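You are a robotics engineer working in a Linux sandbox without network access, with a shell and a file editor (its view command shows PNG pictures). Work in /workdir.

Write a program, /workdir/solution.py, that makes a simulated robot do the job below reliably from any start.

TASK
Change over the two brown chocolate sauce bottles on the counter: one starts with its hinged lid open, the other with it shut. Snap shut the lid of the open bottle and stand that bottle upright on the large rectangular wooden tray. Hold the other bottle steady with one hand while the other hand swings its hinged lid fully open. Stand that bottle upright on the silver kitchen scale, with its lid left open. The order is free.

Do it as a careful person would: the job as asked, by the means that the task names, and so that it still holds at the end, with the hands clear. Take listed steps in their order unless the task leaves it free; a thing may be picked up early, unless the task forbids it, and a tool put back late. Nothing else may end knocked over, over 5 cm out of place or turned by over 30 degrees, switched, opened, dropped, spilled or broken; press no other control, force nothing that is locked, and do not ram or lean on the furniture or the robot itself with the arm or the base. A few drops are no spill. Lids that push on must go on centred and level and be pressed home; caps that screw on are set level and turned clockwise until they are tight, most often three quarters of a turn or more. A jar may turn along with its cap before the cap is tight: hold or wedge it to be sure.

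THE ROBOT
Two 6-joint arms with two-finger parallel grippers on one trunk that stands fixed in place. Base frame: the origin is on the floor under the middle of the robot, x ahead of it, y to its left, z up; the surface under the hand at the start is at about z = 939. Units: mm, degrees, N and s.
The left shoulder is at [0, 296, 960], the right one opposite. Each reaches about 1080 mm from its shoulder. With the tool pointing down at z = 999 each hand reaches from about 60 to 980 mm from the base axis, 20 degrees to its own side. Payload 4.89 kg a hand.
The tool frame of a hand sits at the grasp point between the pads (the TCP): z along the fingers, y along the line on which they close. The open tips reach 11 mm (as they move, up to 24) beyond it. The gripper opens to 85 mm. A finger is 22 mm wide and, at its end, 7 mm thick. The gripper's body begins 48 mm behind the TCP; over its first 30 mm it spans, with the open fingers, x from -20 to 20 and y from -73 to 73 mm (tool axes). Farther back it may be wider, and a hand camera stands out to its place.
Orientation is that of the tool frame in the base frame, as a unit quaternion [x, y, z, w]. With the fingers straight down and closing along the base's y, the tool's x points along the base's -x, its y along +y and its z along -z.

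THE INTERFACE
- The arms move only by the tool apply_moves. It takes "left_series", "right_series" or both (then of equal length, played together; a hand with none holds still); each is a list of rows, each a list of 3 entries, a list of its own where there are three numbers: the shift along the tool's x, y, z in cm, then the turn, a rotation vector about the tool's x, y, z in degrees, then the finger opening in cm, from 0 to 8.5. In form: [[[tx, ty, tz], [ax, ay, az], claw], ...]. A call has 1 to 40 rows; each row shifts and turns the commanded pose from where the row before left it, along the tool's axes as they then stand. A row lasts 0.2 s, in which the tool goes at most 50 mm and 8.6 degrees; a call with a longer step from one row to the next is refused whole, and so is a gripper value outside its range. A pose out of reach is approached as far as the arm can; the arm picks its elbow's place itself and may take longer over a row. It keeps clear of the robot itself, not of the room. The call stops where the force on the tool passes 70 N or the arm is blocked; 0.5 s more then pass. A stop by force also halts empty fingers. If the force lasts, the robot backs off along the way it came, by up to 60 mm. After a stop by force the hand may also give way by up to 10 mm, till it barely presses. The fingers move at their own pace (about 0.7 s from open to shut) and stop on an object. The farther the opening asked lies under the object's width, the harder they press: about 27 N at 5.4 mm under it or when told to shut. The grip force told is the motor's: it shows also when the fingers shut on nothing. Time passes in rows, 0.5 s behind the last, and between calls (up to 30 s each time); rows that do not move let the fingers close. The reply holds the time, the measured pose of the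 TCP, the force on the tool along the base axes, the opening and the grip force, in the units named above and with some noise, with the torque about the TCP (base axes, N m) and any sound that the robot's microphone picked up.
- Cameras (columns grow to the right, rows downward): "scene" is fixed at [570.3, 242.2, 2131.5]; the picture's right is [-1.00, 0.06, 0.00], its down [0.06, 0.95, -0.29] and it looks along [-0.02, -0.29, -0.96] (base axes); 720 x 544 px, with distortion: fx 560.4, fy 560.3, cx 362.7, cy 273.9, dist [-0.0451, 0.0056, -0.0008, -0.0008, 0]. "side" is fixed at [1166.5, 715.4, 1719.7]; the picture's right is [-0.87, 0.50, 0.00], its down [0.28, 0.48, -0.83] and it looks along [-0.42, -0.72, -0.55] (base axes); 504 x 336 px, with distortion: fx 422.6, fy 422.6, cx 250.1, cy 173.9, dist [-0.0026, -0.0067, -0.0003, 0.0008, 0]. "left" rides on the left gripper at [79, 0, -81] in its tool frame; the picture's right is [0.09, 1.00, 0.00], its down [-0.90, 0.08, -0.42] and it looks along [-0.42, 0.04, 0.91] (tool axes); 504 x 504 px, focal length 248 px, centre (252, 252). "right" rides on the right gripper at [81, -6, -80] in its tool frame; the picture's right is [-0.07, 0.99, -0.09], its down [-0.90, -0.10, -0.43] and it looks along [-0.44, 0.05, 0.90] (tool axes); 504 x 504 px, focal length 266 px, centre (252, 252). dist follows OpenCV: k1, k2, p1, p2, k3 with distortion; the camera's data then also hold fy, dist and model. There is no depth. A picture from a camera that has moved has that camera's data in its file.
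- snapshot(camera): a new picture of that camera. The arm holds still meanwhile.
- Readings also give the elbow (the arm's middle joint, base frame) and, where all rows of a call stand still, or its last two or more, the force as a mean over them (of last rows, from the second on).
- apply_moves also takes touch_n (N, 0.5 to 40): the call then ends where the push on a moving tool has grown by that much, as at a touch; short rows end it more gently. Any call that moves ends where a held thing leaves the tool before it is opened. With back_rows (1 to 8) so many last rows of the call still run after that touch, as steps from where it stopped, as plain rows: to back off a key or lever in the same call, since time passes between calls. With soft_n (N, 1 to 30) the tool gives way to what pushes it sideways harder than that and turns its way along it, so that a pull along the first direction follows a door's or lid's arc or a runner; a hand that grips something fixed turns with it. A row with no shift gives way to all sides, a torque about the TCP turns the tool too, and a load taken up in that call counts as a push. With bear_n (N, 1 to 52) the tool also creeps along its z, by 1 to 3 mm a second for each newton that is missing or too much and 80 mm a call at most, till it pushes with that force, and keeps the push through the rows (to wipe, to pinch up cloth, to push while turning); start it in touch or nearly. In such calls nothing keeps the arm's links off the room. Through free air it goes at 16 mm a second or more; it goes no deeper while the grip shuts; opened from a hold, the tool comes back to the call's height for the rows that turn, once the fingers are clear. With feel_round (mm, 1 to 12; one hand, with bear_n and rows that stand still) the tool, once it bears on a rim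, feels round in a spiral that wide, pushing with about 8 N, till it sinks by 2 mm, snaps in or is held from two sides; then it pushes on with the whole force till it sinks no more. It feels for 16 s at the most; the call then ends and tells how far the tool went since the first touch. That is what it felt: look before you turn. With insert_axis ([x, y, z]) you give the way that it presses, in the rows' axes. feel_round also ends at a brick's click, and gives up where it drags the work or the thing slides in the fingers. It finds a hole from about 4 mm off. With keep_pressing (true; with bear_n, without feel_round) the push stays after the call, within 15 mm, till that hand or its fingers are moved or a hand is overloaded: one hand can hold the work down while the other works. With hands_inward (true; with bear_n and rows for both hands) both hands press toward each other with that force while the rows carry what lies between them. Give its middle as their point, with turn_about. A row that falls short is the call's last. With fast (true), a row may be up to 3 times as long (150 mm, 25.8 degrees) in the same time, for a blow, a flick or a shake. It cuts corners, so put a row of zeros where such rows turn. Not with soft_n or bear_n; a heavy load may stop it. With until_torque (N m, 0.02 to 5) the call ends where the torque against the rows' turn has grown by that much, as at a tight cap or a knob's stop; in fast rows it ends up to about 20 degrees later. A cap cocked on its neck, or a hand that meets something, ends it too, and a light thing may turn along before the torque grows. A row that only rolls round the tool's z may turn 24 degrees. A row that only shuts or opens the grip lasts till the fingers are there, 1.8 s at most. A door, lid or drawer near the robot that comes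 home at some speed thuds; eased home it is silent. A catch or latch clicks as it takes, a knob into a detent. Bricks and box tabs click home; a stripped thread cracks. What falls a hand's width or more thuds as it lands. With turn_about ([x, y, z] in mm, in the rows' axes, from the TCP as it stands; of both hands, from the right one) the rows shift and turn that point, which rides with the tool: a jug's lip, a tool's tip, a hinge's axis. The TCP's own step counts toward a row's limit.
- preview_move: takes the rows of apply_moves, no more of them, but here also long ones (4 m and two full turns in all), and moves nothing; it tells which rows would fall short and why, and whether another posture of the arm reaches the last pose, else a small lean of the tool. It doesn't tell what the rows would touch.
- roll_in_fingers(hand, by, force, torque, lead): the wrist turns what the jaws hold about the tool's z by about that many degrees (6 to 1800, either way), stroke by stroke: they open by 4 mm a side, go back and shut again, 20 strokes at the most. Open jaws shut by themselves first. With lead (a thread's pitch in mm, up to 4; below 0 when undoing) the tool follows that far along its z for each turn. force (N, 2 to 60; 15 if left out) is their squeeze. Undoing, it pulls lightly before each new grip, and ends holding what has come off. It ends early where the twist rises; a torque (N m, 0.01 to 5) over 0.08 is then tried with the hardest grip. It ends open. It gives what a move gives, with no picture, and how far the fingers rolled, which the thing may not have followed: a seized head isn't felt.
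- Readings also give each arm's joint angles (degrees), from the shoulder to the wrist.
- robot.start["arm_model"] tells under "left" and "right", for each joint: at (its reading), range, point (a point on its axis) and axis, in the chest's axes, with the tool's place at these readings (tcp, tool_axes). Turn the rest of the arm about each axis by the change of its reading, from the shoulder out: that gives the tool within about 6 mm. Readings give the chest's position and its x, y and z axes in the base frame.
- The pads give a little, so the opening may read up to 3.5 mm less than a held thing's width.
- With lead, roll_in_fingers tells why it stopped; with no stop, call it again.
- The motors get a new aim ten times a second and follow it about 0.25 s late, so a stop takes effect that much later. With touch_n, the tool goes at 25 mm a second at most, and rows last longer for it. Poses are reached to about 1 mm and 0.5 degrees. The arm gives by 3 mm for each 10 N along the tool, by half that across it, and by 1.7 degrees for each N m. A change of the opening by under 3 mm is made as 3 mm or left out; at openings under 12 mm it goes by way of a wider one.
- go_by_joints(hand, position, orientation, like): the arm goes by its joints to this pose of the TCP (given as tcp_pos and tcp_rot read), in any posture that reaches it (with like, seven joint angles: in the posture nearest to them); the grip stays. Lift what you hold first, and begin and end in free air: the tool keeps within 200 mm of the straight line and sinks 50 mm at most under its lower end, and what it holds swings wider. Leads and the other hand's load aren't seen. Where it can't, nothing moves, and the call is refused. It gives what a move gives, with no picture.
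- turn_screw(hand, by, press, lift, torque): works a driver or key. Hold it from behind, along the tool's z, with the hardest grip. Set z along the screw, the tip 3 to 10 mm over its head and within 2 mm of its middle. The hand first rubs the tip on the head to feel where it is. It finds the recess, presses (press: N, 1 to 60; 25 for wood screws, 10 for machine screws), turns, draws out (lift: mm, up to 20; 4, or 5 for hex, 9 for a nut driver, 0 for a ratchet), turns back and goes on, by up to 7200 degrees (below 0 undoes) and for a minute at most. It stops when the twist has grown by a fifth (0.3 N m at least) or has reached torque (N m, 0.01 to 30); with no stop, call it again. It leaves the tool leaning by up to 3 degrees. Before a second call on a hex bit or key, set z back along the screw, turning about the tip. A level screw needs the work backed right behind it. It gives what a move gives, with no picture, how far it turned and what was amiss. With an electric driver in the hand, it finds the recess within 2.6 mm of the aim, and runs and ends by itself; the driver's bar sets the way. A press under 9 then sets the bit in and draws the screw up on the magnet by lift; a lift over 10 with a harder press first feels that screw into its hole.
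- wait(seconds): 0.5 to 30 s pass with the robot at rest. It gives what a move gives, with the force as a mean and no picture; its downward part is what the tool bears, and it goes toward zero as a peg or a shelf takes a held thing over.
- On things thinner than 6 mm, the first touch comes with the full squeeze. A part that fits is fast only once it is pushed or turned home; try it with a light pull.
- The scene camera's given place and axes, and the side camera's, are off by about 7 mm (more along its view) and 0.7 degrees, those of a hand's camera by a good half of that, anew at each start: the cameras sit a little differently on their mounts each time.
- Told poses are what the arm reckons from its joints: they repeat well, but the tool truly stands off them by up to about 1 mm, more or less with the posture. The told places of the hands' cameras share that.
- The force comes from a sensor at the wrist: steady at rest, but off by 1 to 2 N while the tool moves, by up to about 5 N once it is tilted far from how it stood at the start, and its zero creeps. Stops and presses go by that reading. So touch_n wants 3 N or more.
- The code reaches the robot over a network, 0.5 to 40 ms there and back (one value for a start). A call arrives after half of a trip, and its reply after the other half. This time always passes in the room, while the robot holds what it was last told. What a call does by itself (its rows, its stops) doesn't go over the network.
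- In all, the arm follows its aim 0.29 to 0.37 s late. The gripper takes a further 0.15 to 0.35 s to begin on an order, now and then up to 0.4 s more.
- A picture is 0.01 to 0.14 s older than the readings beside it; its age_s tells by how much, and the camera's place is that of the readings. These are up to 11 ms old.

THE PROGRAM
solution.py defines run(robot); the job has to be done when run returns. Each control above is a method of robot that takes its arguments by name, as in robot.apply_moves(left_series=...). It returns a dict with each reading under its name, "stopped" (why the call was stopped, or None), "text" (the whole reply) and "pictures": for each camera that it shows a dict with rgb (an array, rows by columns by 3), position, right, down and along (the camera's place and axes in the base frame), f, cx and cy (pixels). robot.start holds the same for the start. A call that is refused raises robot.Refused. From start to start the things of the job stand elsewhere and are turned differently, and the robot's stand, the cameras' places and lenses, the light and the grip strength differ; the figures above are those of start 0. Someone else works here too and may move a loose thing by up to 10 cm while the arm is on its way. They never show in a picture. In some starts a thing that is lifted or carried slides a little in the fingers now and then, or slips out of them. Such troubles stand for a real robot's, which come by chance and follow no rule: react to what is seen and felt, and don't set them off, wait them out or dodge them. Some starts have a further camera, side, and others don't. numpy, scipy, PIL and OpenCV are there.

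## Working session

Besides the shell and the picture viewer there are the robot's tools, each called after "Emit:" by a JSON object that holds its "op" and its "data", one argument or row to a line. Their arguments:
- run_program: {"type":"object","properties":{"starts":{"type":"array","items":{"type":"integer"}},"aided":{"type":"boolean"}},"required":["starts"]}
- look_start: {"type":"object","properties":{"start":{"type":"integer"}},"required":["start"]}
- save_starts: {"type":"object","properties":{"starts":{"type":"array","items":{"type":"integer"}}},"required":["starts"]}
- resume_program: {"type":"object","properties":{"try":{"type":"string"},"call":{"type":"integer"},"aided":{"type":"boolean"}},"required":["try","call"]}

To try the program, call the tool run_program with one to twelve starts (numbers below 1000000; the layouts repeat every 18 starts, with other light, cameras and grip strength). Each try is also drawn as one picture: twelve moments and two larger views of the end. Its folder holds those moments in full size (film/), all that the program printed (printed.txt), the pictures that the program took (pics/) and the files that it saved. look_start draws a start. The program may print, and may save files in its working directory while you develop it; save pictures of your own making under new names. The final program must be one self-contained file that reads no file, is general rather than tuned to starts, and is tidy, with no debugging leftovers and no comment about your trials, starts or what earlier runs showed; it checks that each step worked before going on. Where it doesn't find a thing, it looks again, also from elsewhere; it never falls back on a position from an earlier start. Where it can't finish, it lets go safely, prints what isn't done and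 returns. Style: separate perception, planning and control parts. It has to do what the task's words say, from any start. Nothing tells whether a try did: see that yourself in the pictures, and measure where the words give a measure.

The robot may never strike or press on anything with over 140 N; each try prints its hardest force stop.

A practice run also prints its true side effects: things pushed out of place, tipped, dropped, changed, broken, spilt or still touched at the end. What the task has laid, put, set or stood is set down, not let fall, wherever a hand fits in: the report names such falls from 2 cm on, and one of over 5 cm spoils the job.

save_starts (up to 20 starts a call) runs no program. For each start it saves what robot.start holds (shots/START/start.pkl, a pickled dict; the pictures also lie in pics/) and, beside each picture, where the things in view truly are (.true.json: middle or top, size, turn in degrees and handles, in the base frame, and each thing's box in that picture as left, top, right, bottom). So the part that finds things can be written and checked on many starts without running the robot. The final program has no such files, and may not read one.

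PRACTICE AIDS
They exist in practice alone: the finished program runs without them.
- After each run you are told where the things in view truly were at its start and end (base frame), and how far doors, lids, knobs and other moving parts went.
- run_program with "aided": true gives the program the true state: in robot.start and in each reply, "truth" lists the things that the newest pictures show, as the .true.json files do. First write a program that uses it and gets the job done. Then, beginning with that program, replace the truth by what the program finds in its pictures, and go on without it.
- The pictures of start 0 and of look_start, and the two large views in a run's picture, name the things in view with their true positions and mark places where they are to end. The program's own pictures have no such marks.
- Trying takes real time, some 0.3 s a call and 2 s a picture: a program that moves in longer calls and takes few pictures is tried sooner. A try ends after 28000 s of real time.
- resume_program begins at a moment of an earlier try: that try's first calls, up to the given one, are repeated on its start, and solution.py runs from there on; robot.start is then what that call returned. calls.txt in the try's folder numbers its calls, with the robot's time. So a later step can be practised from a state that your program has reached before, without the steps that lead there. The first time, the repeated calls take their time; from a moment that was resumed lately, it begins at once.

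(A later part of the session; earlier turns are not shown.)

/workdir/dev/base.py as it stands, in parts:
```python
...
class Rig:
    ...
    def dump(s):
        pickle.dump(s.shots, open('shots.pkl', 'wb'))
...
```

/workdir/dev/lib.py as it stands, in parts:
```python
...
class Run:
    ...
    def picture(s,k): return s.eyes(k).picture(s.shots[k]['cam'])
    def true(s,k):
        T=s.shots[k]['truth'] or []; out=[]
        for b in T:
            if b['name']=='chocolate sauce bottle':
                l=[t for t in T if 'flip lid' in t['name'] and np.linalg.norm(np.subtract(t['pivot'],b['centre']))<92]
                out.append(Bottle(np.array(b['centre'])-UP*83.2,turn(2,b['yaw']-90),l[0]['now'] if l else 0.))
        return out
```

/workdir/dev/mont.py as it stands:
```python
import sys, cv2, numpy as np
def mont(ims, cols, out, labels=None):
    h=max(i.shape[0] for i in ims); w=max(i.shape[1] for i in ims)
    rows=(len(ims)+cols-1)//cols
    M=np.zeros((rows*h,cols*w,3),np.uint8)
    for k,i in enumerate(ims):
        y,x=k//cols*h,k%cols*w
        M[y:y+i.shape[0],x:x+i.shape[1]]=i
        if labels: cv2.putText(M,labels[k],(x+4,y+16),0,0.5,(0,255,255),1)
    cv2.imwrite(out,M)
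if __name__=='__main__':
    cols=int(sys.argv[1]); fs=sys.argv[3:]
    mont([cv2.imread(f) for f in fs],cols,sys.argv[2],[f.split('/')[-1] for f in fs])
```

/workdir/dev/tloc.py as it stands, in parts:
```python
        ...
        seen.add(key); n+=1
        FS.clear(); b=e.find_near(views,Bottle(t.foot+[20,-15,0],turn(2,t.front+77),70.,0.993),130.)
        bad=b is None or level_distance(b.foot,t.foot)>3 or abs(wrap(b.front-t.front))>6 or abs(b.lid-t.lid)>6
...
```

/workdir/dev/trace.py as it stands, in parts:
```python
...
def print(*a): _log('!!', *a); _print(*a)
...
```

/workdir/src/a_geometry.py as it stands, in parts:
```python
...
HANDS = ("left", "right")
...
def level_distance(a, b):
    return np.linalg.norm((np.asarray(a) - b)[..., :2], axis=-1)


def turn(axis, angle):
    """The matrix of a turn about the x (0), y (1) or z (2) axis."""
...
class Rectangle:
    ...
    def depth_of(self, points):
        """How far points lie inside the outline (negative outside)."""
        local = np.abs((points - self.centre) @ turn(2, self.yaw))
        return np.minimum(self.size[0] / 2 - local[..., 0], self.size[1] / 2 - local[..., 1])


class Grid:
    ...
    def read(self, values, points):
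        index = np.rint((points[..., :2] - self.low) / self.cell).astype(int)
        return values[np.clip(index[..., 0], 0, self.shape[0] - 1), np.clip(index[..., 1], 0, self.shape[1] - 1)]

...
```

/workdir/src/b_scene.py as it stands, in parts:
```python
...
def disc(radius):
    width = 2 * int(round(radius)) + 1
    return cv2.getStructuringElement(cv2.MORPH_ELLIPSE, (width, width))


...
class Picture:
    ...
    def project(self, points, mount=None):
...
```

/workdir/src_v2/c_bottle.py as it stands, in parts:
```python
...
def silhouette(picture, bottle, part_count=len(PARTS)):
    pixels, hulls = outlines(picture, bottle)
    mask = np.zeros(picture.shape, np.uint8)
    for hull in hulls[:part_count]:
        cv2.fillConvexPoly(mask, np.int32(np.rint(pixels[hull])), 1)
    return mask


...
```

Emit:
{"op": "run_program", "data": {
  "starts": [0,2,3,9,10,12,14],
  "aided": true
}}

```text
start 0: the program ran to its end; ended at 440 s after 191 calls; force stops 0; side effects: none; picture: runs/012_start0/film.png
truly, at the start (base frame, mm): second chocolate sauce bottle flip lid middle [561.0, -233.0, 1115.0], turned to 143.4 degrees (shut 0.0, open 150.0); chocolate sauce bottle middle [569.0, -197.0, 1022.0], turned 169.0 degrees; wooden tray middle [913.0, -154.0, 970.0], turned 165.0 degrees; chocolate sauce bottle middle [603.0, -9.0, 1022.0], turned 121.0 degrees; chocolate sauce bottle flip lid middle [602.0, -10.0, 1116.0], turned to 18.0 degrees (shut 0.0, open 150.0); kitchen scale pan top [688.0, 233.0, 957.0], turned -93.0 degrees; kitchen scale tare button middle [582.0, 183.0, 958.0], slid to -0.0 (shut 0.0, open 2.0); kitchen scale middle [670.0, 234.0, 948.0], turned -93.0 degrees
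truly, at the end (base frame, mm): second chocolate sauce bottle flip lid middle [910.0, -154.0, 1119.0], turned to -0.0 degrees (shut 0.0, open 150.0); chocolate sauce bottle middle [910.0, -154.0, 1031.0], turned 19.0 degrees; wooden tray middle [913.0, -154.0, 970.0], turned 165.0 degrees; chocolate sauce bottle middle [691.0, 229.0, 1040.0], turned -21.0 degrees; chocolate sauce bottle flip lid middle [704.0, 264.0, 1131.0], turned to 150.0 degrees (shut 0.0, open 150.0); kitchen scale pan top [688.0, 233.0, 957.0], turned -93.0 degrees; kitchen scale tare button middle [582.0, 183.0, 958.0], slid to -0.0 (shut 0.0, open 2.0)
truly, parts that move: second chocolate sauce bottle flip lid turns from 0 (shut) to 150 (open) degrees: 143.4 at the start, -0 to 143.5 on the way, -0 at the end; chocolate sauce bottle flip lid turns from 0 (shut) to 150 (open) degrees: 18 at the start, 13 to 150 on the way, 150 at the end; kitchen scale tare button slides from 0 (shut) to 2 (open) mm: -0 at the start, -0 to -0 on the way, -0 at the end
Looking again, because the bottle slipped or touched something.
Looking again, because the lid wasn't felt to open.
Looking again, because the lid wasn't felt to open.
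Looking again, because the bottle's weight wasn't felt.
Looking again, because the bottle's weight wasn't felt.

start 2: the program ran to its end; ended at 313 s after 125 calls; force stops 0; side effects: none; picture: runs/012_start2/film.png
truly, at the start (base frame, mm): second chocolate sauce bottle flip lid middle [663.0, -316.0, 1124.0], turned to 141.3 degrees (shut 0.0, open 150.0); chocolate sauce bottle middle [696.0, -302.0, 1030.0], turned 113.0 degrees; wooden tray middle [1052.0, -156.0, 978.0], turned -8.0 degrees; chocolate sauce bottle middle [567.0, -208.0, 1030.0], turned 104.0 degrees; chocolate sauce bottle flip lid middle [567.0, -208.0, 1118.0], turned to -0.0 degrees (shut 0.0, open 150.0); kitchen scale pan top [655.0, 126.0, 965.0], turned -84.0 degrees; kitchen scale tare button middle [557.0, 61.0, 966.0], slid to -0.0 (shut 0.0, open 2.0); kitchen scale middle [637.0, 124.0, 956.0], turned -84.0 degrees
truly, at the end (base frame, mm): second chocolate sauce bottle flip lid middle [1036.0, -162.0, 1127.0], turned to -0.0 degrees (shut 0.0, open 150.0); chocolate sauce bottle middle [1036.0, -162.0, 1039.0], turned 9.0 degrees; wooden tray middle [1052.0, -156.0, 978.0], turned -8.0 degrees; chocolate sauce bottle middle [655.0, 127.0, 1048.0], turned -30.0 degrees; chocolate sauce bottle flip lid middle [674.0, 160.0, 1139.0], turned to 150.0 degrees (shut 0.0, open 150.0); kitchen scale pan top [655.0, 126.0, 965.0], turned -84.0 degrees
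truly, parts that move: second chocolate sauce bottle flip lid turns from 0 (shut) to 150 (open) degrees: 141.3 at the start, -0 to 141.3 on the way, -0 at the end; chocolate sauce bottle flip lid turns from 0 (shut) to 150 (open) degrees: -0 at the start, -0 to 150 on the way, 150 at the end; kitchen scale tare button slides from 0 (shut) to 2 (open) mm: -0 at the start, -0 to -0 on the way, -0 at the end
Looking again, because the bottle slipped or touched something.
Looking again, because the lid wasn't felt to open.

start 3: the program ran to its end; ended at 258 s after 105 calls; force stops 0; side effects: none; picture: runs/012_start3/film.png
truly, at the start (base frame, mm): second chocolate sauce bottle flip lid middle [607.0, -202.0, 1115.0], turned to 150.0 degrees (shut 0.0, open 150.0); chocolate sauce bottle middle [634.0, -228.0, 1024.0], turned 45.0 degrees; wooden tray middle [1067.0, -226.0, 971.0], turned 4.0 degrees; chocolate sauce bottle middle [509.0, -23.0, 1024.0], turned 42.0 degrees; chocolate sauce bottle flip lid middle [506.0, -21.0, 1120.0], turned to 27.4 degrees (shut 0.0, open 150.0); kitchen scale pan top [706.0, 246.0, 958.0], turned -92.0 degrees; kitchen scale tare button middle [600.0, 195.0, 960.0], slid to -0.0 (shut 0.0, open 2.0)
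truly, at the end (base frame, mm): second chocolate sauce bottle flip lid middle [1072.0, -227.0, 1120.0], turned to -0.0 degrees (shut 0.0, open 150.0); chocolate sauce bottle middle [1072.0, -226.0, 1033.0], turned 11.0 degrees; wooden tray middle [1067.0, -226.0, 971.0], turned 4.0 degrees; chocolate sauce bottle middle [714.0, 238.0, 1042.0], turned -18.0 degrees; chocolate sauce bottle flip lid middle [725.0, 273.0, 1133.0], turned to 150.0 degrees (shut 0.0, open 150.0); kitchen scale pan top [706.0, 246.0, 958.0], turned -92.0 degrees; kitchen scale tare button middle [600.0, 195.0, 960.0], slid to -0.0 (shut 0.0, open 2.0)
truly, parts that move: second chocolate sauce bottle flip lid turns from 0 (shut) to 150 (open) degrees: 150 at the start, -0 to 150 on the way, -0 at the end; chocolate sauce bottle flip lid turns from 0 (shut) to 150 (open) degrees: 27.4 at the start, 27.3 to 150 on the way, 150 at the end; kitchen scale tare button slides from 0 (shut) to 2 (open) mm: -0 at the start, -0 to -0 on the way, -0 at the end
Looking again, because the bottle slipped or touched something.

start 9: the program ran to its end; ended at 333 s after 141 calls; force stops 0; side effects: none; picture: runs/012_start9/film.png
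truly, at the start (base frame, mm): second chocolate sauce bottle flip lid middle [779.0, -163.0, 1111.0], turned to 150.0 degrees (shut 0.0, open 150.0); chocolate sauce bottle middle [743.0, -156.0, 1020.0], turned -102.0 degrees; wooden tray middle [1042.0, -208.0, 968.0], turned -91.0 degrees; chocolate sauce bottle middle [666.0, -105.0, 1020.0], turned 87.0 degrees; chocolate sauce bottle flip lid middle [664.0, -105.0, 1115.0], turned to 20.7 degrees (shut 0.0, open 150.0); kitchen scale pan top [787.0, 217.0, 955.0], turned -96.0 degrees
truly, at the end (base frame, mm): second chocolate sauce bottle flip lid middle [1049.0, -205.0, 1117.0], turned to -0.0 degrees (shut 0.0, open 150.0); chocolate sauce bottle middle [1048.0, -205.0, 1029.0], turned 12.0 degrees; wooden tray middle [1042.0, -208.0, 968.0], turned -91.0 degrees; chocolate sauce bottle middle [789.0, 211.0, 1038.0], turned -21.0 degrees; chocolate sauce bottle flip lid middle [802.0, 246.0, 1129.0], turned to 150.0 degrees (shut 0.0, open 150.0); kitchen scale pan top [787.0, 217.0, 955.0], turned -96.0 degrees
truly, parts that move: second chocolate sauce bottle flip lid turns from 0 (shut) to 150 (open) degrees: 150 at the start, -0 to 150 on the way, -0 at the end; chocolate sauce bottle flip lid turns from 0 (shut) to 150 (open) degrees: 20.7 at the start, 20.7 to 150 on the way, 150 at the end; kitchen scale tare button slides from 0 (shut) to 2 (open) mm: -0 at the start, -0 to -0 on the way, -0 at the end; top counter chest drawer slides from 0 (shut) to 475 (open) mm: 0 at the start, 0 to 0 on the way, 0 at the end; second counter chest drawer slides from 0 (shut) to 475 (open) mm: 0 at the start, 0 to 0 on the way, 0 at the end
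Looking again, because the bottle slipped or touched something.
Looking again, because the bottle for the tray wasn't seen standing.
Looking again, because the bottle for the tray wasn't seen standing.

start 10: the program ran to its end; ended at 401 s after 174 calls; force stops 0; side effects: none; picture: runs/012_start10/film.png
truly, at the start (base frame, mm): second chocolate sauce bottle flip lid middle [622.0, -196.0, 1124.0], turned to 141.8 degrees (shut 0.0, open 150.0); chocolate sauce bottle middle [639.0, -228.0, 1030.0], turned 29.0 degrees; wooden tray middle [944.0, -110.0, 978.0], turned 177.0 degrees; chocolate sauce bottle middle [561.0, 17.0, 1030.0], turned -130.0 degrees; chocolate sauce bottle flip lid middle [562.0, 17.0, 1122.0], turned to 11.5 degrees (shut 0.0, open 150.0); kitchen scale pan top [651.0, 300.0, 965.0], turned -87.0 degrees; kitchen scale tare button middle [551.0, 239.0, 966.0], slid to -0.0 (shut 0.0, open 2.0)
truly, at the end (base frame, mm): second chocolate sauce bottle flip lid middle [947.0, -108.0, 1127.0], turned to -0.0 degrees (shut 0.0, open 150.0); chocolate sauce bottle middle [947.0, -108.0, 1040.0], turned 20.0 degrees; wooden tray middle [944.0, -110.0, 978.0], turned 177.0 degrees; chocolate sauce bottle middle [650.0, 306.0, 1048.0], turned -10.0 degrees; chocolate sauce bottle flip lid middle [657.0, 343.0, 1140.0], turned to 150.0 degrees (shut 0.0, open 150.0); kitchen scale pan top [651.0, 300.0, 965.0], turned -87.0 degrees; kitchen scale tare button middle [551.0, 239.0, 966.0], slid to -0.0 (shut 0.0, open 2.0); kitchen scale middle [633.0, 299.0, 956.0], turned -87.0 degrees
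truly, parts that move: second chocolate sauce bottle flip lid turns from 0 (shut) to 150 (open) degrees: 141.8 at the start, -0 to 141.8 on the way, -0 at the end; chocolate sauce bottle flip lid turns from 0 (shut) to 150 (open) degrees: 11.5 at the start, 11.5 to 150 on the way, 150 at the end; kitchen scale tare button slides from 0 (shut) to 2 (open) mm: -0 at the start, -0 to -0 on the way, -0 at the end; top counter chest drawer slides from 0 (shut) to 475 (open) mm: 0 at the start, 0 to 0 on the way, 0 at the end
Looking again, because the lid wasn't felt to open.
Looking again, because the lid wasn't felt to open.
Looking again, because the lid wasn't felt to open.

start 12: the program ran to its end; ended at 606 s after 274 calls; force stops 0; side effects: none; picture: runs/012_start12/film.png
truly, at the start (base frame, mm): second chocolate sauce bottle flip lid middle [745.0, -275.0, 1112.0], turned to 150.0 degrees (shut 0.0, open 150.0); chocolate sauce bottle middle [710.0, -286.0, 1021.0], turned -73.0 degrees; wooden tray middle [1077.0, -266.0, 969.0], turned -177.0 degrees; chocolate sauce bottle middle [686.0, -26.0, 1021.0], turned 81.0 degrees; chocolate sauce bottle flip lid middle [684.0, -26.0, 1115.0], turned to 20.8 degrees (shut 0.0, open 150.0); kitchen scale pan top [792.0, 229.0, 956.0], turned -94.0 degrees; kitchen scale tare button middle [685.0, 181.0, 957.0], slid to -0.0 (shut 0.0, open 2.0)
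truly, at the end (base frame, mm): second chocolate sauce bottle flip lid middle [1080.0, -253.0, 1117.0], turned to -0.0 degrees (shut 0.0, open 150.0); chocolate sauce bottle middle [1080.0, -253.0, 1030.0], turned 12.0 degrees; wooden tray middle [1077.0, -266.0, 969.0], turned -177.0 degrees; chocolate sauce bottle middle [692.0, -24.0, 1021.0], turned -46.0 degrees; chocolate sauce bottle flip lid middle [699.0, -18.0, 1122.0], turned to 51.7 degrees (shut 0.0, open 150.0); kitchen scale pan top [792.0, 229.0, 956.0], turned -94.0 degrees
truly, parts that move: second chocolate sauce bottle flip lid turns from 0 (shut) to 150 (open) degrees: 150 at the start, -0 to 150 on the way, -0 at the end; chocolate sauce bottle flip lid turns from 0 (shut) to 150 (open) degrees: 20.8 at the start, 20.5 to 51.7 on the way, 51.7 at the end; kitchen scale tare button slides from 0 (shut) to 2 (open) mm: -0 at the start, -0 to -0 on the way, -0 at the end; top counter chest drawer slides from 0 (shut) to 475 (open) mm: 0 at the start, 0 to 0 on the way, 0 at the end
Looking again, because the lid wasn't felt to open.
Looking again, because the lid wasn't felt to open.
Looking again, because the lid wasn't felt to open.
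Looking again, because the lid wasn't felt to open.
Looking again, because the lid wasn't felt to open.
Looking again, because the lid wasn't felt to open.
Looking again, because the lid wasn't felt to open.
Looking again, because the lid wasn't felt to open.
Not done: open a bottle's lid and stand that bottle on the scale.

start 14: the program ran to its end; ended at 234 s after 96 calls; force stops 0; side effects: none; picture: runs/012_start14/film.png
truly, at the start (base frame, mm): second chocolate sauce bottle flip lid middle [684.0, -116.0, 1113.0], turned to 150.0 degrees (shut 0.0, open 150.0); chocolate sauce bottle middle [647.0, -124.0, 1022.0], turned -78.0 degrees; wooden tray middle [1033.0, -190.0, 970.0], turned 91.0 degrees; chocolate sauce bottle middle [635.0, 77.0, 1022.0], turned -165.0 degrees; chocolate sauce bottle flip lid middle [636.0, 76.0, 1117.0], turned to 20.2 degrees (shut 0.0, open 150.0); kitchen scale pan top [638.0, 228.0, 957.0], turned -90.0 degrees; kitchen scale tare button middle [534.0, 174.0, 958.0], slid to -0.0 (shut 0.0, open 2.0); kitchen scale middle [620.0, 228.0, 948.0], turned -90.0 degrees
truly, at the end (base frame, mm): second chocolate sauce bottle flip lid middle [1027.0, -188.0, 1119.0], turned to -0.0 degrees (shut 0.0, open 150.0); chocolate sauce bottle middle [1027.0, -187.0, 1031.0], turned 10.0 degrees; wooden tray middle [1033.0, -190.0, 970.0], turned 91.0 degrees; chocolate sauce bottle middle [636.0, 227.0, 1040.0], turned -20.0 degrees; chocolate sauce bottle flip lid middle [649.0, 262.0, 1131.0], turned to 150.0 degrees (shut 0.0, open 150.0); kitchen scale pan top [638.0, 228.0, 957.0], turned -90.0 degrees; kitchen scale tare button middle [534.0, 174.0, 958.0], slid to -0.0 (shut 0.0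, open 2.0); kitchen scale middle [620.0, 228.0, 948.0], turned -90.0 degrees
truly, parts that move: second chocolate sauce bottle flip lid turns from 0 (shut) to 150 (open) degrees: 150 at the start, -0 to 150 on the way, -0 at the end; chocolate sauce bottle flip lid turns from 0 (shut) to 150 (open) degrees: 20.2 at the start, 20 to 150 on the way, 150 at the end; kitchen scale tare button slides from 0 (shut) to 2 (open) mm: -0 at the start, -0 to -0 on the way, -0 at the end; top counter chest drawer slides from 0 (shut) to 475 (open) mm: 0 at the start, 0 to 0 on the way, 0 at the end
```

```bash
cd /workdir && cat > dev/sec.sh <<'E'
#!/bin/bash
# sec.sh SECTION RUNGLOB : print the sections of that name
for d in /workdir/runs/$2; do awk -v n=$(basename $d) -v s="^== ($1)" '$0~s{p=1;print n,$0; next} /^==/{p=0} p{print}' $d/log.txt | sed 's/stopped in row//; s/ hand)//' | cut -c1-${3:-170}; done
E
chmod +x dev/sec.sh; dev/sec.sh swing_open '012_start12' | head -28; dev/sec.sh swing_open '012_start2' | head -30;  grep -h -B2 MOVED runs/012_*/log.txt | cut -c1-200 | head -40; grep -h plan_carry runs/012_*/log.txt | awk '$3>40' | tr '\n' ';'
```

```text
012_start12 == swing_open right
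   #69 t181.0 r [638.6, -81.5, 1096.3] F[0.4, -2.4, -0.8] w0.0 g26.4 
   #70 t183.0 r [652.3, -67.7, 1096.9] F[0.1, -2.2, -1.4] w0.0 g27.0 
   #71 t184.3 r [652.2, -67.4, 1096.6] F[0, -2.2, -1.6] w0.0 g26.5 
   #72 t185.6 r [657.7, -62.2, 1097] F[-1, -4.1, 0.1] w0.0 g22.3 
   #73 t186.9 r [657.6, -62.2, 1096.7] F[-1.4, -4.3, -0.3] w0.0 g23.7 
   #74 t187.8 r [658.1, -61.6, 1096.8] F[-3.4, -4.9, -0.8] w0.0 g22.6 
   #75 t189.1 r [658.1, -61.6, 1096.8] F[-3.2, -5.1, -0.6] w0.0 g22.9 
   #76 t192.5 r [662.4, -57.3, 1119.7] F[-0.7, -4.3, -2.2] w0.0 g27.0 
   #77 t193.9 r [666, -54.1, 1124] F[0.7, -1.9, -0.9] w0.0 g27.3  4 (right: TOUCH
   #78 t195.1 r [656.3, -62.9, 1144] F[0.8, -2, -1.3] w0.0 g27.0 
   #79 t198.8 r [330.2, -330.4, 1267.6] F[0, 0.5, 0.1] w0.0 g26.4 
012_start12 == swing_open right
   #96 t237.3 r [636.7, -79, 1095.1] F[0.8, -2.1, -0.8] w0.0 g22.8 
   #97 t238.4 r [650.6, -65.6, 1095.3] F[0.5, -2.3, -1.5] w0.0 g22.8 
   #98 t239.7 r [650.8, -65.4, 1095.6] F[0.2, -2.5, -1.6] w0.0 g23.1 
   #99 t241.0 r [656.4, -60.7, 1096.1] F[-2, -5, -2] w0.0 g23.8 
   #100 t242.3 r [656.4, -60.7, 1096.1] F[-1.9, -5, -1.8] w0.0 g22.8 
   #101 t245.8 r [660.5, -56.6, 1119] F[-1.4, -4.5, -1.8] w0.0 g23.1 
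   #102 t247.2 r [663.8, -53.1, 1123.2] F[2.3, -1.4, 2.5] w0.0 g23.2  4 (right: TOUCH
   #103 t248.4 r [654.9, -61.9, 1141.3] F[0.9, -2, -1.7] w0.0 g23.3 
   #104 t252.1 r [330.5, -330.6, 1266.2] F[0.8, 0.1, 0.1] w0.0 g23.1 
012_start12 == swing_open right
   #121 t291.0 r [639.5, -80.1, 1095.5] F[0.3, -2.3, -0.7] w0.0 g17.4 
   #122 t292.1 r [652.8, -67.4, 1095.1] F[0.3, -2.5, -0.8] w0.0 g17.7 
   #123 t293.4 r [652.9, -67.4, 1095.2] F[0.1, -2.6, -1.1] w0.0 g17.5 
   #124 t294.6 r [658.3, -62.3, 1095.4] F[-1.2, -4.4, 0.2] w0.0 g17.0 
   #125 t295.9 r [658.3, -62.2, 1095.2] F[-0.9, -4.2, 0.3] w0.0 g17.3 
012_start2 == swing_open right
   #70 t192.2 r [519.7, -245.8, 1108] F[0.1, -0.6, 1.2] w0.0 g23.6 
   #71 t193.3 r [533.7, -232.9, 1105.7] F[-0.6, 0.3, 0.2] w0.0 g23.3 
   #72 t194.5 r [533.5, -233, 1105.8] F[-0.4, 0.1, 0.1] w0.0 g23.0 
   #73 t195.8 r [539, -227.1, 1105.8] F[-0.4, -0.6, 0.2] w0.0 g23.7 
   #74 t197.1 r [538.9, -227.2, 1105.9] F[-0.3, -0.4, -0.1] w0.0 g23.3 
   #75 t197.9 r [540.2, -226, 1106.1] F[-2.6, -2.5, 0.6] w0.0 g23.8 
   #76 t199.2 r [540.2, -226.1, 1106.1] F[-2.7, -2.6, 0.7] w0.0 g23.5 
   #77 t202.7 r [543.9, -222, 1128.9] F[-1.7, -2, -1.3] w0.0 g23.6 
   #78 t204.0 r [545.9, -220.3, 1133.1] F[0.1, 0.3, 0.4] w0.0 g23.7  4 (right: TOUCH
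   #79 t205.3 r [537.7, -228.4, 1153.8] F[0.1, -0.5, -0.7] w0.0 g23.3 
   #80 t209.1 r [328.8, -329.8, 1275.7] F[-0.4, 0.9, -0.4] w0.0 g24.1 
012_start2 == swing_open right
   #97 t247.7 r [523, -248.8, 1105.6] F[-0.2, 0.4, -0.8] w0.0 g25.7 
   #98 t248.8 r [536.5, -232.9, 1105.7] F[-0.2, -0.1, 0] w0.0 g25.4 
   #99 t250.1 r [536.3, -233.1, 1105.8] F[-0.2, -0.1, 0.3] w0.0 g25.7 
   #100 t251.3 r [541.5, -227.7, 1105.3] F[-0.8, -0.3, 0.6] w0.0 g26.1 
   #101 t252.6 r [541.5, -227.8, 1105.3] F[-0.9, -0.2, 0.4] w0.0 g25.6 
   #102 t253.5 r [542.8, -226.6, 1105.7] F[-3.3, -2.6, 0.9] w0.0 g26.0 
   #103 t254.8 r [542.8, -226.6, 1105.7] F[-3.7, -2.6, 0.8] w0.0 g25.9 
   #104 t258.2 r [546.9, -221.7, 1128.6] F[-2.2, -1.9, -0.2] w0.0 g26.4 
   #105 t261.3 r [572.2, -194.8, 1140.7] F[-0.9, 0.4, -0.4] w0.0 g25.7 
   #106 t264.7 r [579.4, -186.3, 1139.3] F[-0.8, 0.4, 0.3] w0.0 g21.9  14 (right: TOUCH
   #107 t265.9 r [571.2, -195.6, 1158.7] F[-0.1, 0.5, -0.4] w0.0 g25.4 
   #108 t269.4 r [330.4, -329.8, 1277.4] F[0.1, 0.8, 0.7] w0.0 g25.8 
   #13 snap5 right [([569, -197, 1022], 169, 0, 143.4), ([603, -9, 1022], 121, 0, 18.0)]
   #14 t29.5 r [540.1, -256.5, 1189.5] F[0.6, 0.7, 1.5] w85.2 g0.0 
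      >> MOVED ar lid [721, -580, 949] by [-19. -70. -15.] tilt180
   #15 snap6 right [([569, -197, 1022], 169, 0, 143.4), ([603, -9, 1022], 121, 0, 18.0)]
      >> MOVED ar lid [740, -510, 964] by [19. 70. 15.] tilt150 ; MOVED ar lid [721, -580, 949] by [-19. -70. -15.] tilt180
--
== holding right shut
   #20 t43.2 r [568.8, -195.3, 1166.7] F[-0.1, -0.3, 0.4] w66.5 g0.0 
      >> MOVED ar lid [740, -510, 964] by [19. 70. 15.] tilt150
   #21 snap9 right [([569, -197, 1022], 169, 0, 143.4), ([603, -9, 1022], 121, 0, 18.0)]
   #22 t46.2 r [568.6, -197.5, 1111.1] F[-0.4, -0.1, 0.6] w66.5 g0.0 
      >> MOVED ar lid [721, -580, 949] by [-19. -70. -15.] tilt180 ; MOVED ar lid [807, -535, 949] by [86. 45.  0.] tilt180
   #23 t48.8 r [568.8, -197.6, 1111.1] F[0.1, -0.7, 0] w37.6 g27.2 
      >> MOVED ar lid [740, -510, 964] by [-67.  25.  15.] tilt150 ; MOVED ar lid [721, -580, 949] by [-19. -70. -15.] tilt180 ; MOVED ar lid [807, -535, 949] by [86. 45.  0.] tilt180
--
   plan_carry len 14 span 14 maxfall 8 0.0s
   #24 t49.9 r [569.4, -196.8, 1119] F[-0.7, -0.4, -3.4] w37.6 g26.5 
      >> held bottle [568, -196, 1030] by [-1.  1.  8.] tilt0 dz89 ; MOVED ar lid [740, -510, 964] by [-67.  25.  15.] tilt150 ; MOVED ar lid [721, -580, 949] by [-19. -70. -15.] tilt180 ; MOVED ar li
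   #25 t54.4 r [554.4, -195.4, 1118.7] F[0.2, 0.2, -3.5] w37.6 g26.7 
      >> held bottle [554, -195, 1030] by [-14.   1.   0.] tilt0 dz89 ; MOVED ar lid [740, -510, 964] by [-67.  25.  15.] tilt150
--
== holding right shut
   #29 t63.2 r [506.7, -243.1, 1079.6] F[0.9, 0.8, 0.7] w85.2 g0.0 
      >> MOVED ar lid [721, -580, 949] by [-19. -70. -15.] tilt180 ; MOVED ar lid [807, -535, 949] by [86. 45.  0.] tilt180
   #30 snap10 right [([554, -195, 1022], 45, 0, 143.5), ([603, -9, 1022], 121, 0, 18.0)]
      >> MOVED ar lid [740, -510, 964] by [-67.  25.  15.] tilt150 ; MOVED ar lid [721, -580, 949] by [-19. -70. -15.] tilt180 ; MOVED ar lid [807, -535, 949] by [86. 45.  0.] tilt180
   #31 t67.0 r [546.1, -203.4, 1029.3] F[0.8, 0.8, 1.4] w85.2 g0.0 
      >> MOVED ar lid [740, -510, 964] by [-67.  25.  15.] tilt150 ; MOVED ar lid [721, -580, 949] by [-19. -70. -15.] tilt180 ; MOVED ar lid [807, -535, 949] by [86. 45.  0.] tilt180
   #32 t69.1 r [546.1, -203.6, 1029.4] F[1, 0.6, 1.4] w45.6 g26.7 
      >> MOVED ar lid [740, -510, 964] by [-67.  25.  15.] tilt150 ; MOVED ar lid [721, -580, 949] by [-19. -70. -15.] tilt180 ; MOVED ar lid [807, -535, 949] by [86. 45.  0.] tilt180
== snap_shut left
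   #33 t73.2 l [480.5, -122.7, 1105] F[-1.7, -1.7, -0.6] w0.0 g22.2 
      >> MOVED ar lid [740, -510, 964] by [-67.  25.  15.] tilt150 ; MOVED ar lid [721, -580, 949] by [-19. -70. -15.] tilt180 ; MOVED ar lid [807, -535, 949] by [86. 45.  0.] tilt180
   #34 t74.5 l [500.9, -142.3, 1104.6] F[-2.1, -1.7, -1] w0.0 g21.8 
      >> MOVED ar lid [740, -510, 964] by [-67.  25.  15.] tilt150 ; MOVED ar lid [721, -580, 949] by [-19. -70. -15.] tilt180 ; MOVED ar lid [807, -535, 949] by [86. 45.  0.] tilt180
   #35 t80.4 l [553.6, -194.3, 1144.1] F[-2.3, -1.4, -0.8] w0.0 g21.7 
      >> MOVED ar lid [740, -510, 964] by [-67.  25.  15.] tilt150 ; MOVED ar lid [721, -580, 949] by [-19. -70. -15.] tilt180 ; MOVED ar lid [807, -535, 949] by [86. 45.  0.] tilt180
   #36 t84.0 l [553.3, -194.5, 1137.5] F[-1.6, -2.9, 1.9] w0.0 g17.2 heard: click | stopped in row 16 (left hand): TOUCH
      >> MOVED ar lid [740, -510, 964] by [-67.  25.  15.] tilt150 ; MOVED ar lid [721, -580, 949] by [-19. -70. -15.] tilt180 ; MOVED ar lid [807, -535, 949] by [86. 45.  0.] tilt180
   #37 t85.3 l [553.8, -194.6, 1159.2] F[-1.9, -1.9, -0.9] w0.0 g21.5 
   plan_carry len 605 span 358 maxfall 57 0.1s;   plan_carry len 260 span 260 maxfall 33 0.0s;   plan_carry len 261 span 261 maxfall 33 0.0s;   plan_carry len 260 span 260 maxfall 33 0.0s;   plan_carry len 43 span 43 maxfall 8 0.0s;   plan_carry len 376 span 363 maxfall 74 0.1s;   plan_carry len 315 span 304 maxfall 33 0.1s;   plan_carry len 377 span 377 maxfall 74 0.1s;   plan_carry len 388 span 388 maxfall 57 0.1s;   plan_carry len 183 span 183 maxfall 33 0.0s;   plan_carry len 130 span 130 maxfall 8 0.0s;   plan_carry len 564 span 508 maxfall 57 0.1s;   plan_carry len 343 span 333 maxfall 33 0.1s;   plan_carry len 674 span 458 maxfall 57 0.1s;   plan_carry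 len 62 span 62 maxfall 8 0.0s;   plan_carry len 314 span 304 maxfall 33 0.1s;   plan_carry len 144 span 139 maxfall 8 0.0s;   plan_carry len 52 span 52 maxfall 8 0.0s;   plan_carry len 416 span 408 maxfall 57 0.1s;   plan_carry len 342 span 342 maxfall 33 0.1s;
```

```bash
cd /workdir && sed -i -E 's/( ; )?MOVED (ar lid) [^;]*//g; /^ +>> *(; *)*$/d' runs/012_*/log.txt; grep -h -o "MOVED ......" runs/012_*/log.txt | sort | uniq -c; grep -B3 -E "MOVED (bottle|n tray|le pan)" runs/012_*/log.txt | cut -c10-200 | head -60; grep -h -B7 "^!! Looking again, because the bottle" runs/012_*/log.txt | grep -v "^==" | cut -c1-150 | head -70
```

```text
     57 MOVED er cup
      >> held bottle [604, -9, 1031] by [1. 0. 9.] tilt0 dz85
   #61 t162.4 l [600, -14.6, 1118.6] F[-0.5, -0.2, -0.5] w38.4 g0.5 stopped in row 25 (left hand): TOUCH
      >> held bottle [597, -16, 1023] by [-7. -7. -8.] tilt1 dz96
   #62 t163.4 l [600.1, -14.5, 1117.4] F[0.1, 0.1, 0.3] w37.2 g26.5 stopped in row 2 (left hand): TOUCH
   #63 t165.3 l [600.1, -14.5, 1117.4] F[0.1, 0, -0.2] w66.0 g0.1 
   #64 t166.8 l [599.9, -14.5, 1172.7] F[0, 0.1, -0.7] w66.0 g0.0 
!! Looking again, because the bottle slipped or touched something.
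--
   plan_carry len 260 span 260 maxfall 33 0.0s
   #141 t331.4 l [591.2, -7.7, 1043.3] F[-2.7, -1, -0.2] w45.6 g17.1 
   #142 t332.5 l [591.3, -7.8, 1043.4] F[-1.6, -1.7, -2.6] w45.6 g26.8 stopped in row 3 (left hand): TOUCH
   #143 t334.4 l [591.3, -7.8, 1043.4] F[-2.3, -1.3, -1.1] w85.2 g0.0 
   #144 t336.3 l [547.8, 26.3, 1093.4] F[-1.9, -1.5, -1.2] w85.2 g0.1 
!! Looking again, because the bottle's weight wasn't felt.
--
   plan_carry len 261 span 261 maxfall 33 0.0s
   #159 t368.5 l [591.9, -7.9, 1043.5] F[-2.7, 0, 0.6] w45.6 g24.4 
   #160 t369.6 l [591.9, -7.8, 1043.5] F[-1.6, -1.6, -1.2] w45.6 g26.4 stopped in row 3 (left hand): TOUCH
   #161 t371.7 l [591.9, -7.9, 1043.6] F[-2.1, -1.3, -1.2] w85.2 g0.0 
   #162 t373.6 l [548.7, 27.3, 1093.3] F[-1.9, -1.2, -1.4] w85.2 g0.0 
!! Looking again, because the bottle's weight wasn't felt.
--
   #44 t128.6 r [1022.3, -162.6, 1045.4] F[-0.1, -0.5, -0.8] w45.5 g31.1 stopped in row 8 (right hand): TOUCH
      >> held bottle [1036, -160, 1039] by [  0.   0. -13.] tilt1 dz6 ; MOVED er cup [1108, 109, 993] by [  -7.  646. -125.] tilt0 ; MOVED er cup [111
   #45 t130.5 r [1022.3, -162.6, 1045.4] F[-0.5, -0.4, 1.1] w85.1 g0.0 
      >> MOVED er cup [1108, 109, 993] by [  -7.  646. -125.] tilt0 ; MOVED er cup [1115, -537, 1118] by [   7. -646.  125.] tilt180; ; ; ; ; ; ; 
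   #46 t132.2 r [967.6, -172.5, 1095.1] F[0.2, 0.2, -0.3] w85.1 g0.1 
      >> MOVED er cup [1108, 109, 993] by [  -7.  646. -125.] tilt0 ; MOVED er cup [1115, -537, 1118] by [   7. -646.  125.] tilt180; ; ; ; ; ; ; 
!! Looking again, because the bottle slipped or touched something.
--
      >> held bottle [633, -228, 1031] by [-1.  0.  7.] tilt0 dz89; ; 
   #25 t51.0 r [615.7, -234.8, 1119.5] F[-0.6, -0.1, -0.2] w38.4 g0.0 stopped in row 5 (right hand): TOUCH
      >> held bottle [615, -236, 1024] by [-18.  -8.  -7.] tilt0 dz96; ; 
   #26 t52.0 r [615.4, -234.9, 1119.5] F[-0.2, 0.5, 0.4] w37.5 g26.1 stopped in row 2 (right hand): TOUCH
   #27 t53.7 r [615.5, -234.8, 1119.5] F[-0.2, 0.4, -0.8] w66.0 g0.2 
   #28 t55.1 r [615.1, -234.5, 1174.3] F[0.1, 0.5, -0.9] w66.0 g0.1 
!! Looking again, because the bottle slipped or touched something.
--
   #25 t57.8 r [686.4, -225.5, 1116.1] F[0.5, 1.6, -3.4] w37.7 g40.0 stopped in row 23 (right hand): TOUCH
      >> held bottle [687, -225, 1028] by [-55. -68.   0.] tilt1 dz88; 
   #26 t59.3 r [687.2, -225.5, 1108.6] F[-0.7, 0.1, -2.8] w37.7 g39.9 stopped in row 5 (right hand): TOUCH
      >> held bottle [688, -224, 1021] by [ 1.  1. -7.] tilt1 dz88; ; 
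   #27 t61.2 r [687.2, -225.4, 1108.7] F[-0.4, -0.2, 0.3] w66.4 g0.0 
   #28 t62.6 r [686.7, -225, 1163.5] F[0, 0.3, 0] w66.4 g0.0 
!! Looking again, because the bottle slipped or touched something.
--
   #70 snap20 right [([1048, -205, 1029], 12, 0, -0.0), ([666, -105, 1020], 87, 0, 20.7)]
   #71 t175.6 r [990.8, -268.1, 1197.6] F[-2.4, -1, 1.4] w84.8 g0.0 
   #72 snap21 right [([1048, -205, 1029], 12, 0, -0.0), ([666, -105, 1020], 87, 0, 20.7)]
   #73 t181.0 l [329.9, 330.1, 1266.8] F[0.4, 0.4, -0.1] w0.0 g33.4 
   #73 t181.0 r [329.7, -331.2, 1266.4] F[0.5, -0.2, 0.2] w84.8 g0.0 
   find_near -> None 0.6s
!! Looking again, because the bottle for the tray wasn't seen standing.
--
   #129 snap35 left [([1048, -205, 1029], 12, 0, -0.0), ([789, 211, 1038], -21, 0, 150.0)]
   #130 t312.9 l [733.8, 176.8, 1205.4] F[0.3, 0, 1.3] w84.8 g0.0 
   #131 snap36 left [([1048, -205, 1029], 12, 0, -0.0), ([789, 211, 1038], -21, 0, 150.0)]
   #132 t316.2 l [330.7, 330.6, 1266.6] F[0.1, 0.1, 0.1] w84.8 g0.1 
   #132 t316.2 r [330.4, -330.1, 1267.1] F[0.5, 0.1, 0.7] w85.3 g0.0 
   find_near -> B([788.7 211.  954.2] f-111 l150 s1.002 ERR[-0.3 -0.  -0.4] top-0.2 yaw0 tilt0 truelid150.0) 0.6s
!! Looking again, because the bottle for the tray wasn't seen standing.
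```

```bash
cd /workdir && sed -i -E 's/( ; )?MOVED (er cup) [^;]*//g; /^ +>> *(; *)*$/d; s/(; )+$//' runs/012_*/log.txt; grep -c "find_near -> None" runs/012_*/log.txt; sed -i 's/e.find_near(views,Bottle(t.foot+\[20,-15,0\],turn(2,t.front+77),70.,0.993),130.)/e.find_near(views,Bottle(t.foot+[20,-15,0],turn(2,t.front+77),70.,0.993))/' dev/tloc.py; rm -f v/a.png; python3 dev/tloc.py 12
```

```text
runs/012_start0/log.txt:0
runs/012_start10/log.txt:0
runs/012_start12/log.txt:0
runs/012_start14/log.txt:0
runs/012_start2/log.txt:0
runs/012_start3/log.txt:0
runs/012_start9/log.txt:3
12_9 [19, 20, 21] None
-999 12_9 19 -inf [0.6, 0.68, 0.78]
18 12_2 1 336.0 [0.82, 0.66, 0.93]
51 12_12 14 344.0 [0.87, 0.79, 0.78]
76 12_14 14 372.0 [0.85, 0.8, 0.8]
78 12_3 18 294.0 [0.67, 0.77, 0.76]
92 12_0 14 454.0 [0.9, 0.84, 0.88]
97 12_2 13 432.0 [0.87, 0.89, 0.84]
102 12_10 1 453.0 [0.85, 0.9, 0.98]
187 12_2 26 351.0 [0.81, 0.59, 0.84]
-999 12_9 19 -inf [0.6, 0.68, 0.78]
18 12_2 1 336.0 [0.82, 0.66, 0.93]
78 12_3 18 294.0 [0.67, 0.77, 0.76]
118 12_14 1 325.0 [0.88, 0.68, 0.81]
34 groups; mean [ 0.2  0.1 -0.9  0.1 -0.2] sd [0.6 0.5 1.  1.2 1.3] max [2.2 1.1 2.7 3.4 3.1]
```

View /workdir/v/a.png

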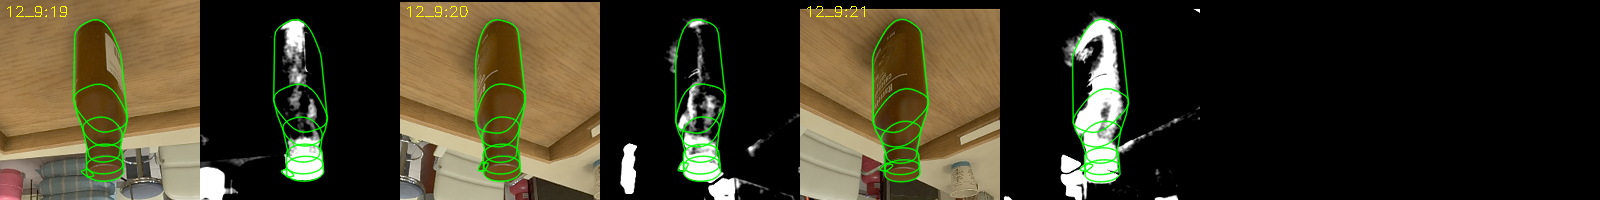

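```bash
cd /workdir && cat > dev/twood.py <<'E'
exec(open('/workdir/dev/lib.py').read())
np.set_printoptions(precision=2)
D=[]
for d in sorted(sum((glob.glob(f'/workdir/runs/{int(a):03d}_*') for a in sys.argv[1:]),[])):
    r=Run(d); n={}
    for k,s in enumerate(r.shots):
        if not s['tray'] or s['step'] not in ('locate','look_over'): continue
        tray=Rectangle(**s['tray']); T=[b for b in r.true(k) if tray.depth_of(b.foot)>40 and abs(b.foot[2]-s['z']-10)<6]
        if not T: continue
        if s['cam'] in HANDS and level_distance(s['read'][s['cam']+'_tcp_pos'],T[0].foot)>150: continue
        n[s['cam']]=n.get(s['cam'],0)+1
        if n[s['cam']]>(1 if s['cam']=='scene' else 3): continue
        p=r.picture(k); z=s['z']
        red,yel=(cv2.GaussianBlur(l,(0,0),1.0) for l in (p.red,p.yellow))
        box=[(x*(tray.size[0]/2+15),y*(tray.size[1]/2+15),z+h) for x in(-1,1) for y in(-1,1) for h in(0,62)]
        m=np.zeros(p.shape,np.uint8); cv2.fillConvexPoly(m,cv2.convexHull(np.int32(p.project(tray.centre+np.array(box)@turn(2,tray.yaw).T))),1)
        wood=(m>0)&(red>0.1)&(p.light>-1.1)&(p.seen>0)
        F=np.dstack([p.light,red,yel]); med=np.median(F[wood],0); F=F-med
        sil=silhouette(p,T[0]); B=F[cv2.erode(sil,disc(2))>0]; W=F[(m>0)&(red>0.08)&(p.seen>0)&(cv2.dilate(sil,disc(5))==0)&(cv2.dilate(sil,disc(40))>0)]
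        D.append((r.name,k,s['cam'],B,W))
        if n[s['cam']]==1: print(r.name,k,s['cam'],'wood',med,'bottle',np.median(B,0),'darkwood',np.median(W[W[:,0]<np.percentile(W[:,0],10)],0))
pickle.dump(D,open('/tmp/wood.pkl','wb'))
E
python3 dev/twood.py 9 12; python3 - <<'E'
import pickle,numpy as np,itertools
D=pickle.load(open('/tmp/wood.pkl','rb'))
ramp=lambda v,a,b:np.clip((v-a)/(b-a),0,1)
def ev(f):
    x=np.array([(f(B[::3]).mean(),f(W[::7]).mean()) for *_,B,W in D]); d=x[:,0]-x[:,1]
    return round(np.sort(d)[:5].mean(),3),round(d.mean(),3),x[:,0].min().round(2),x[:,1].max().round(2)
print('old',ev(lambda F:ramp(-F[:,0]/1.2+(F[:,1]-F[:,2])/.35,.35,.75)))
R=[]
for a,b,c,t in itertools.product((.5,.8,1.1),(1,2,3,4),(0,.5,1,2),(.3,.45,.6,.8)):
    R.append((ev(lambda F:ramp(-a*F[:,0]+b*F[:,1]-c*F[:,2],t,t+.35)),'lin',a,b,c,t))
    R.append((ev(lambda F:ramp(-a*F[:,0]+np.maximum(b*(F[:,1]-F[:,2]),c*F[:,1]),t,t+.35)),'max',a,b,c,t))
for r in sorted(R,reverse=True)[:8]: print(r)
E
```

```text
9_0 13 scene wood [-0.51  0.26  0.15] bottle [-0.79  0.11 -0.06] darkwood [-0.28  0.02  0.06]
9_0 14 right wood [-0.65  0.29  0.19] bottle [-0.94  0.15 -0.1 ] darkwood [-0.39  0.08  0.13]
9_1 13 scene wood [-0.52  0.18  0.24] bottle [-0.59  0.19 -0.01] darkwood [-0.17 -0.   -0.  ]
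9_1 14 left wood [-0.49  0.21  0.34] bottle [-1.02  0.32 -0.15] darkwood [-0.54  0.09  0.2 ]
9_2 17 scene wood [-0.5   0.2   0.36] bottle [-0.85  0.15 -0.16] darkwood [-0.29  0.02  0.05]
9_2 18 right wood [-0.5   0.18  0.36] bottle [-0.88  0.14 -0.14] darkwood [-0.35  0.04  0.1 ]
9_5 17 scene wood [-0.57  0.18  0.34] bottle [-0.62  0.14  0.02] darkwood [-0.19  0.02  0.03]
9_5 18 right wood [-0.67  0.18  0.37] bottle [-0.83  0.17 -0.03] darkwood [-0.39  0.03  0.09]
9_6 13 scene wood [-0.52  0.19  0.28] bottle [-0.75  0.11  0.03] darkwood [-0.12  0.01  0.  ]
9_6 14 left wood [-0.57  0.19  0.33] bottle [-0.97  0.16 -0.03] darkwood [-0.57  0.08  0.23]
12_0 13 scene wood [-0.5   0.26  0.15] bottle [-0.8   0.11 -0.05] darkwood [-0.29  0.02  0.06]
12_0 14 right wood [-0.58  0.28  0.18] bottle [-0.94  0.11 -0.11] darkwood [-0.59  0.08  0.12]
12_10 13 scene wood [-0.44  0.25  0.27] bottle [-0.74  0.1  -0.05] darkwood [-0.17  0.01  0.05]
12_10 14 right wood [-0.58  0.25  0.43] bottle [-0.91  0.12 -0.17] darkwood [-0.45  0.04  0.15]
12_12 13 scene wood [-0.47  0.24  0.25] bottle [-0.84  0.1  -0.1 ] darkwood [-0.37  0.06  0.15]
12_12 14 right wood [-0.51  0.24  0.31] bottle [-0.93  0.11 -0.11] darkwood [-0.34  0.07  0.16]
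12_14 13 scene wood [-0.51  0.28  0.31] bottle [-0.82  0.14  0.14] darkwood [-0.28  0.05  0.12]
12_14 14 right wood [-0.54  0.27  0.3 ] bottle [-0.91  0.13  0.13] darkwood [-0.42  0.02  0.06]
12_2 12 scene wood [-0.5   0.2   0.37] bottle [-0.87  0.16 -0.15] darkwood [-0.28  0.02  0.04]
12_2 13 right wood [-0.55  0.18  0.36] bottle [-0.92  0.15 -0.14] darkwood [-0.39  0.03  0.05]
12_3 17 scene wood [-0.46  0.19  0.01] bottle [-0.66  0.1  -0.  ] darkwood [-0.1   0.   -0.01]
12_3 18 right wood [-0.63  0.25  0.24] bottle [-0.97  0.19  0.01] darkwood [-0.47  0.05  0.14]
12_9 18 scene wood [-0.45  0.21  0.13] bottle [-0.8   0.06  0.14] darkwood [-0.16  0.02  0.02]
12_9 19 right wood [-0.6   0.26  0.29] bottle [-0.94  0.18  0.32] darkwood [-0.31  0.07  0.16]
old (np.float32(0.408), np.float32(0.807), np.float32(0.23), np.float32(0.04))
((np.float32(0.739), np.float32(0.886), np.float32(0.7), np.float32(0.11)), 'max', 0.8, 4, 0, 0.3)
((np.float32(0.738), np.float32(0.868), np.float32(0.74), np.float32(0.19)), 'max', 1.1, 4, 0, 0.3)
((np.float32(0.736), np.float32(0.884), np.float32(0.7), np.float32(0.12)), 'max', 0.8, 4, 0.5, 0.3)
((np.float32(0.735), np.float32(0.864), np.float32(0.74), np.float32(0.19)), 'max', 1.1, 4, 0.5, 0.3)
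((np.float32(0.733), np.float32(0.881), np.float32(0.7), np.float32(0.13)), 'max', 0.8, 4, 1, 0.3)
((np.float32(0.733), np.float32(0.86), np.float32(0.74), np.float32(0.2)), 'max', 1.1, 4, 1, 0.3)
((np.float32(0.732), np.float32(0.859), np.float32(0.73), np.float32(0.16)), 'max', 1.1, 3, 0, 0.3)
((np.float32(0.731), np.float32(0.879), np.float32(0.69), np.float32(0.09)), 'max', 1.1, 4, 0, 0.45)
```

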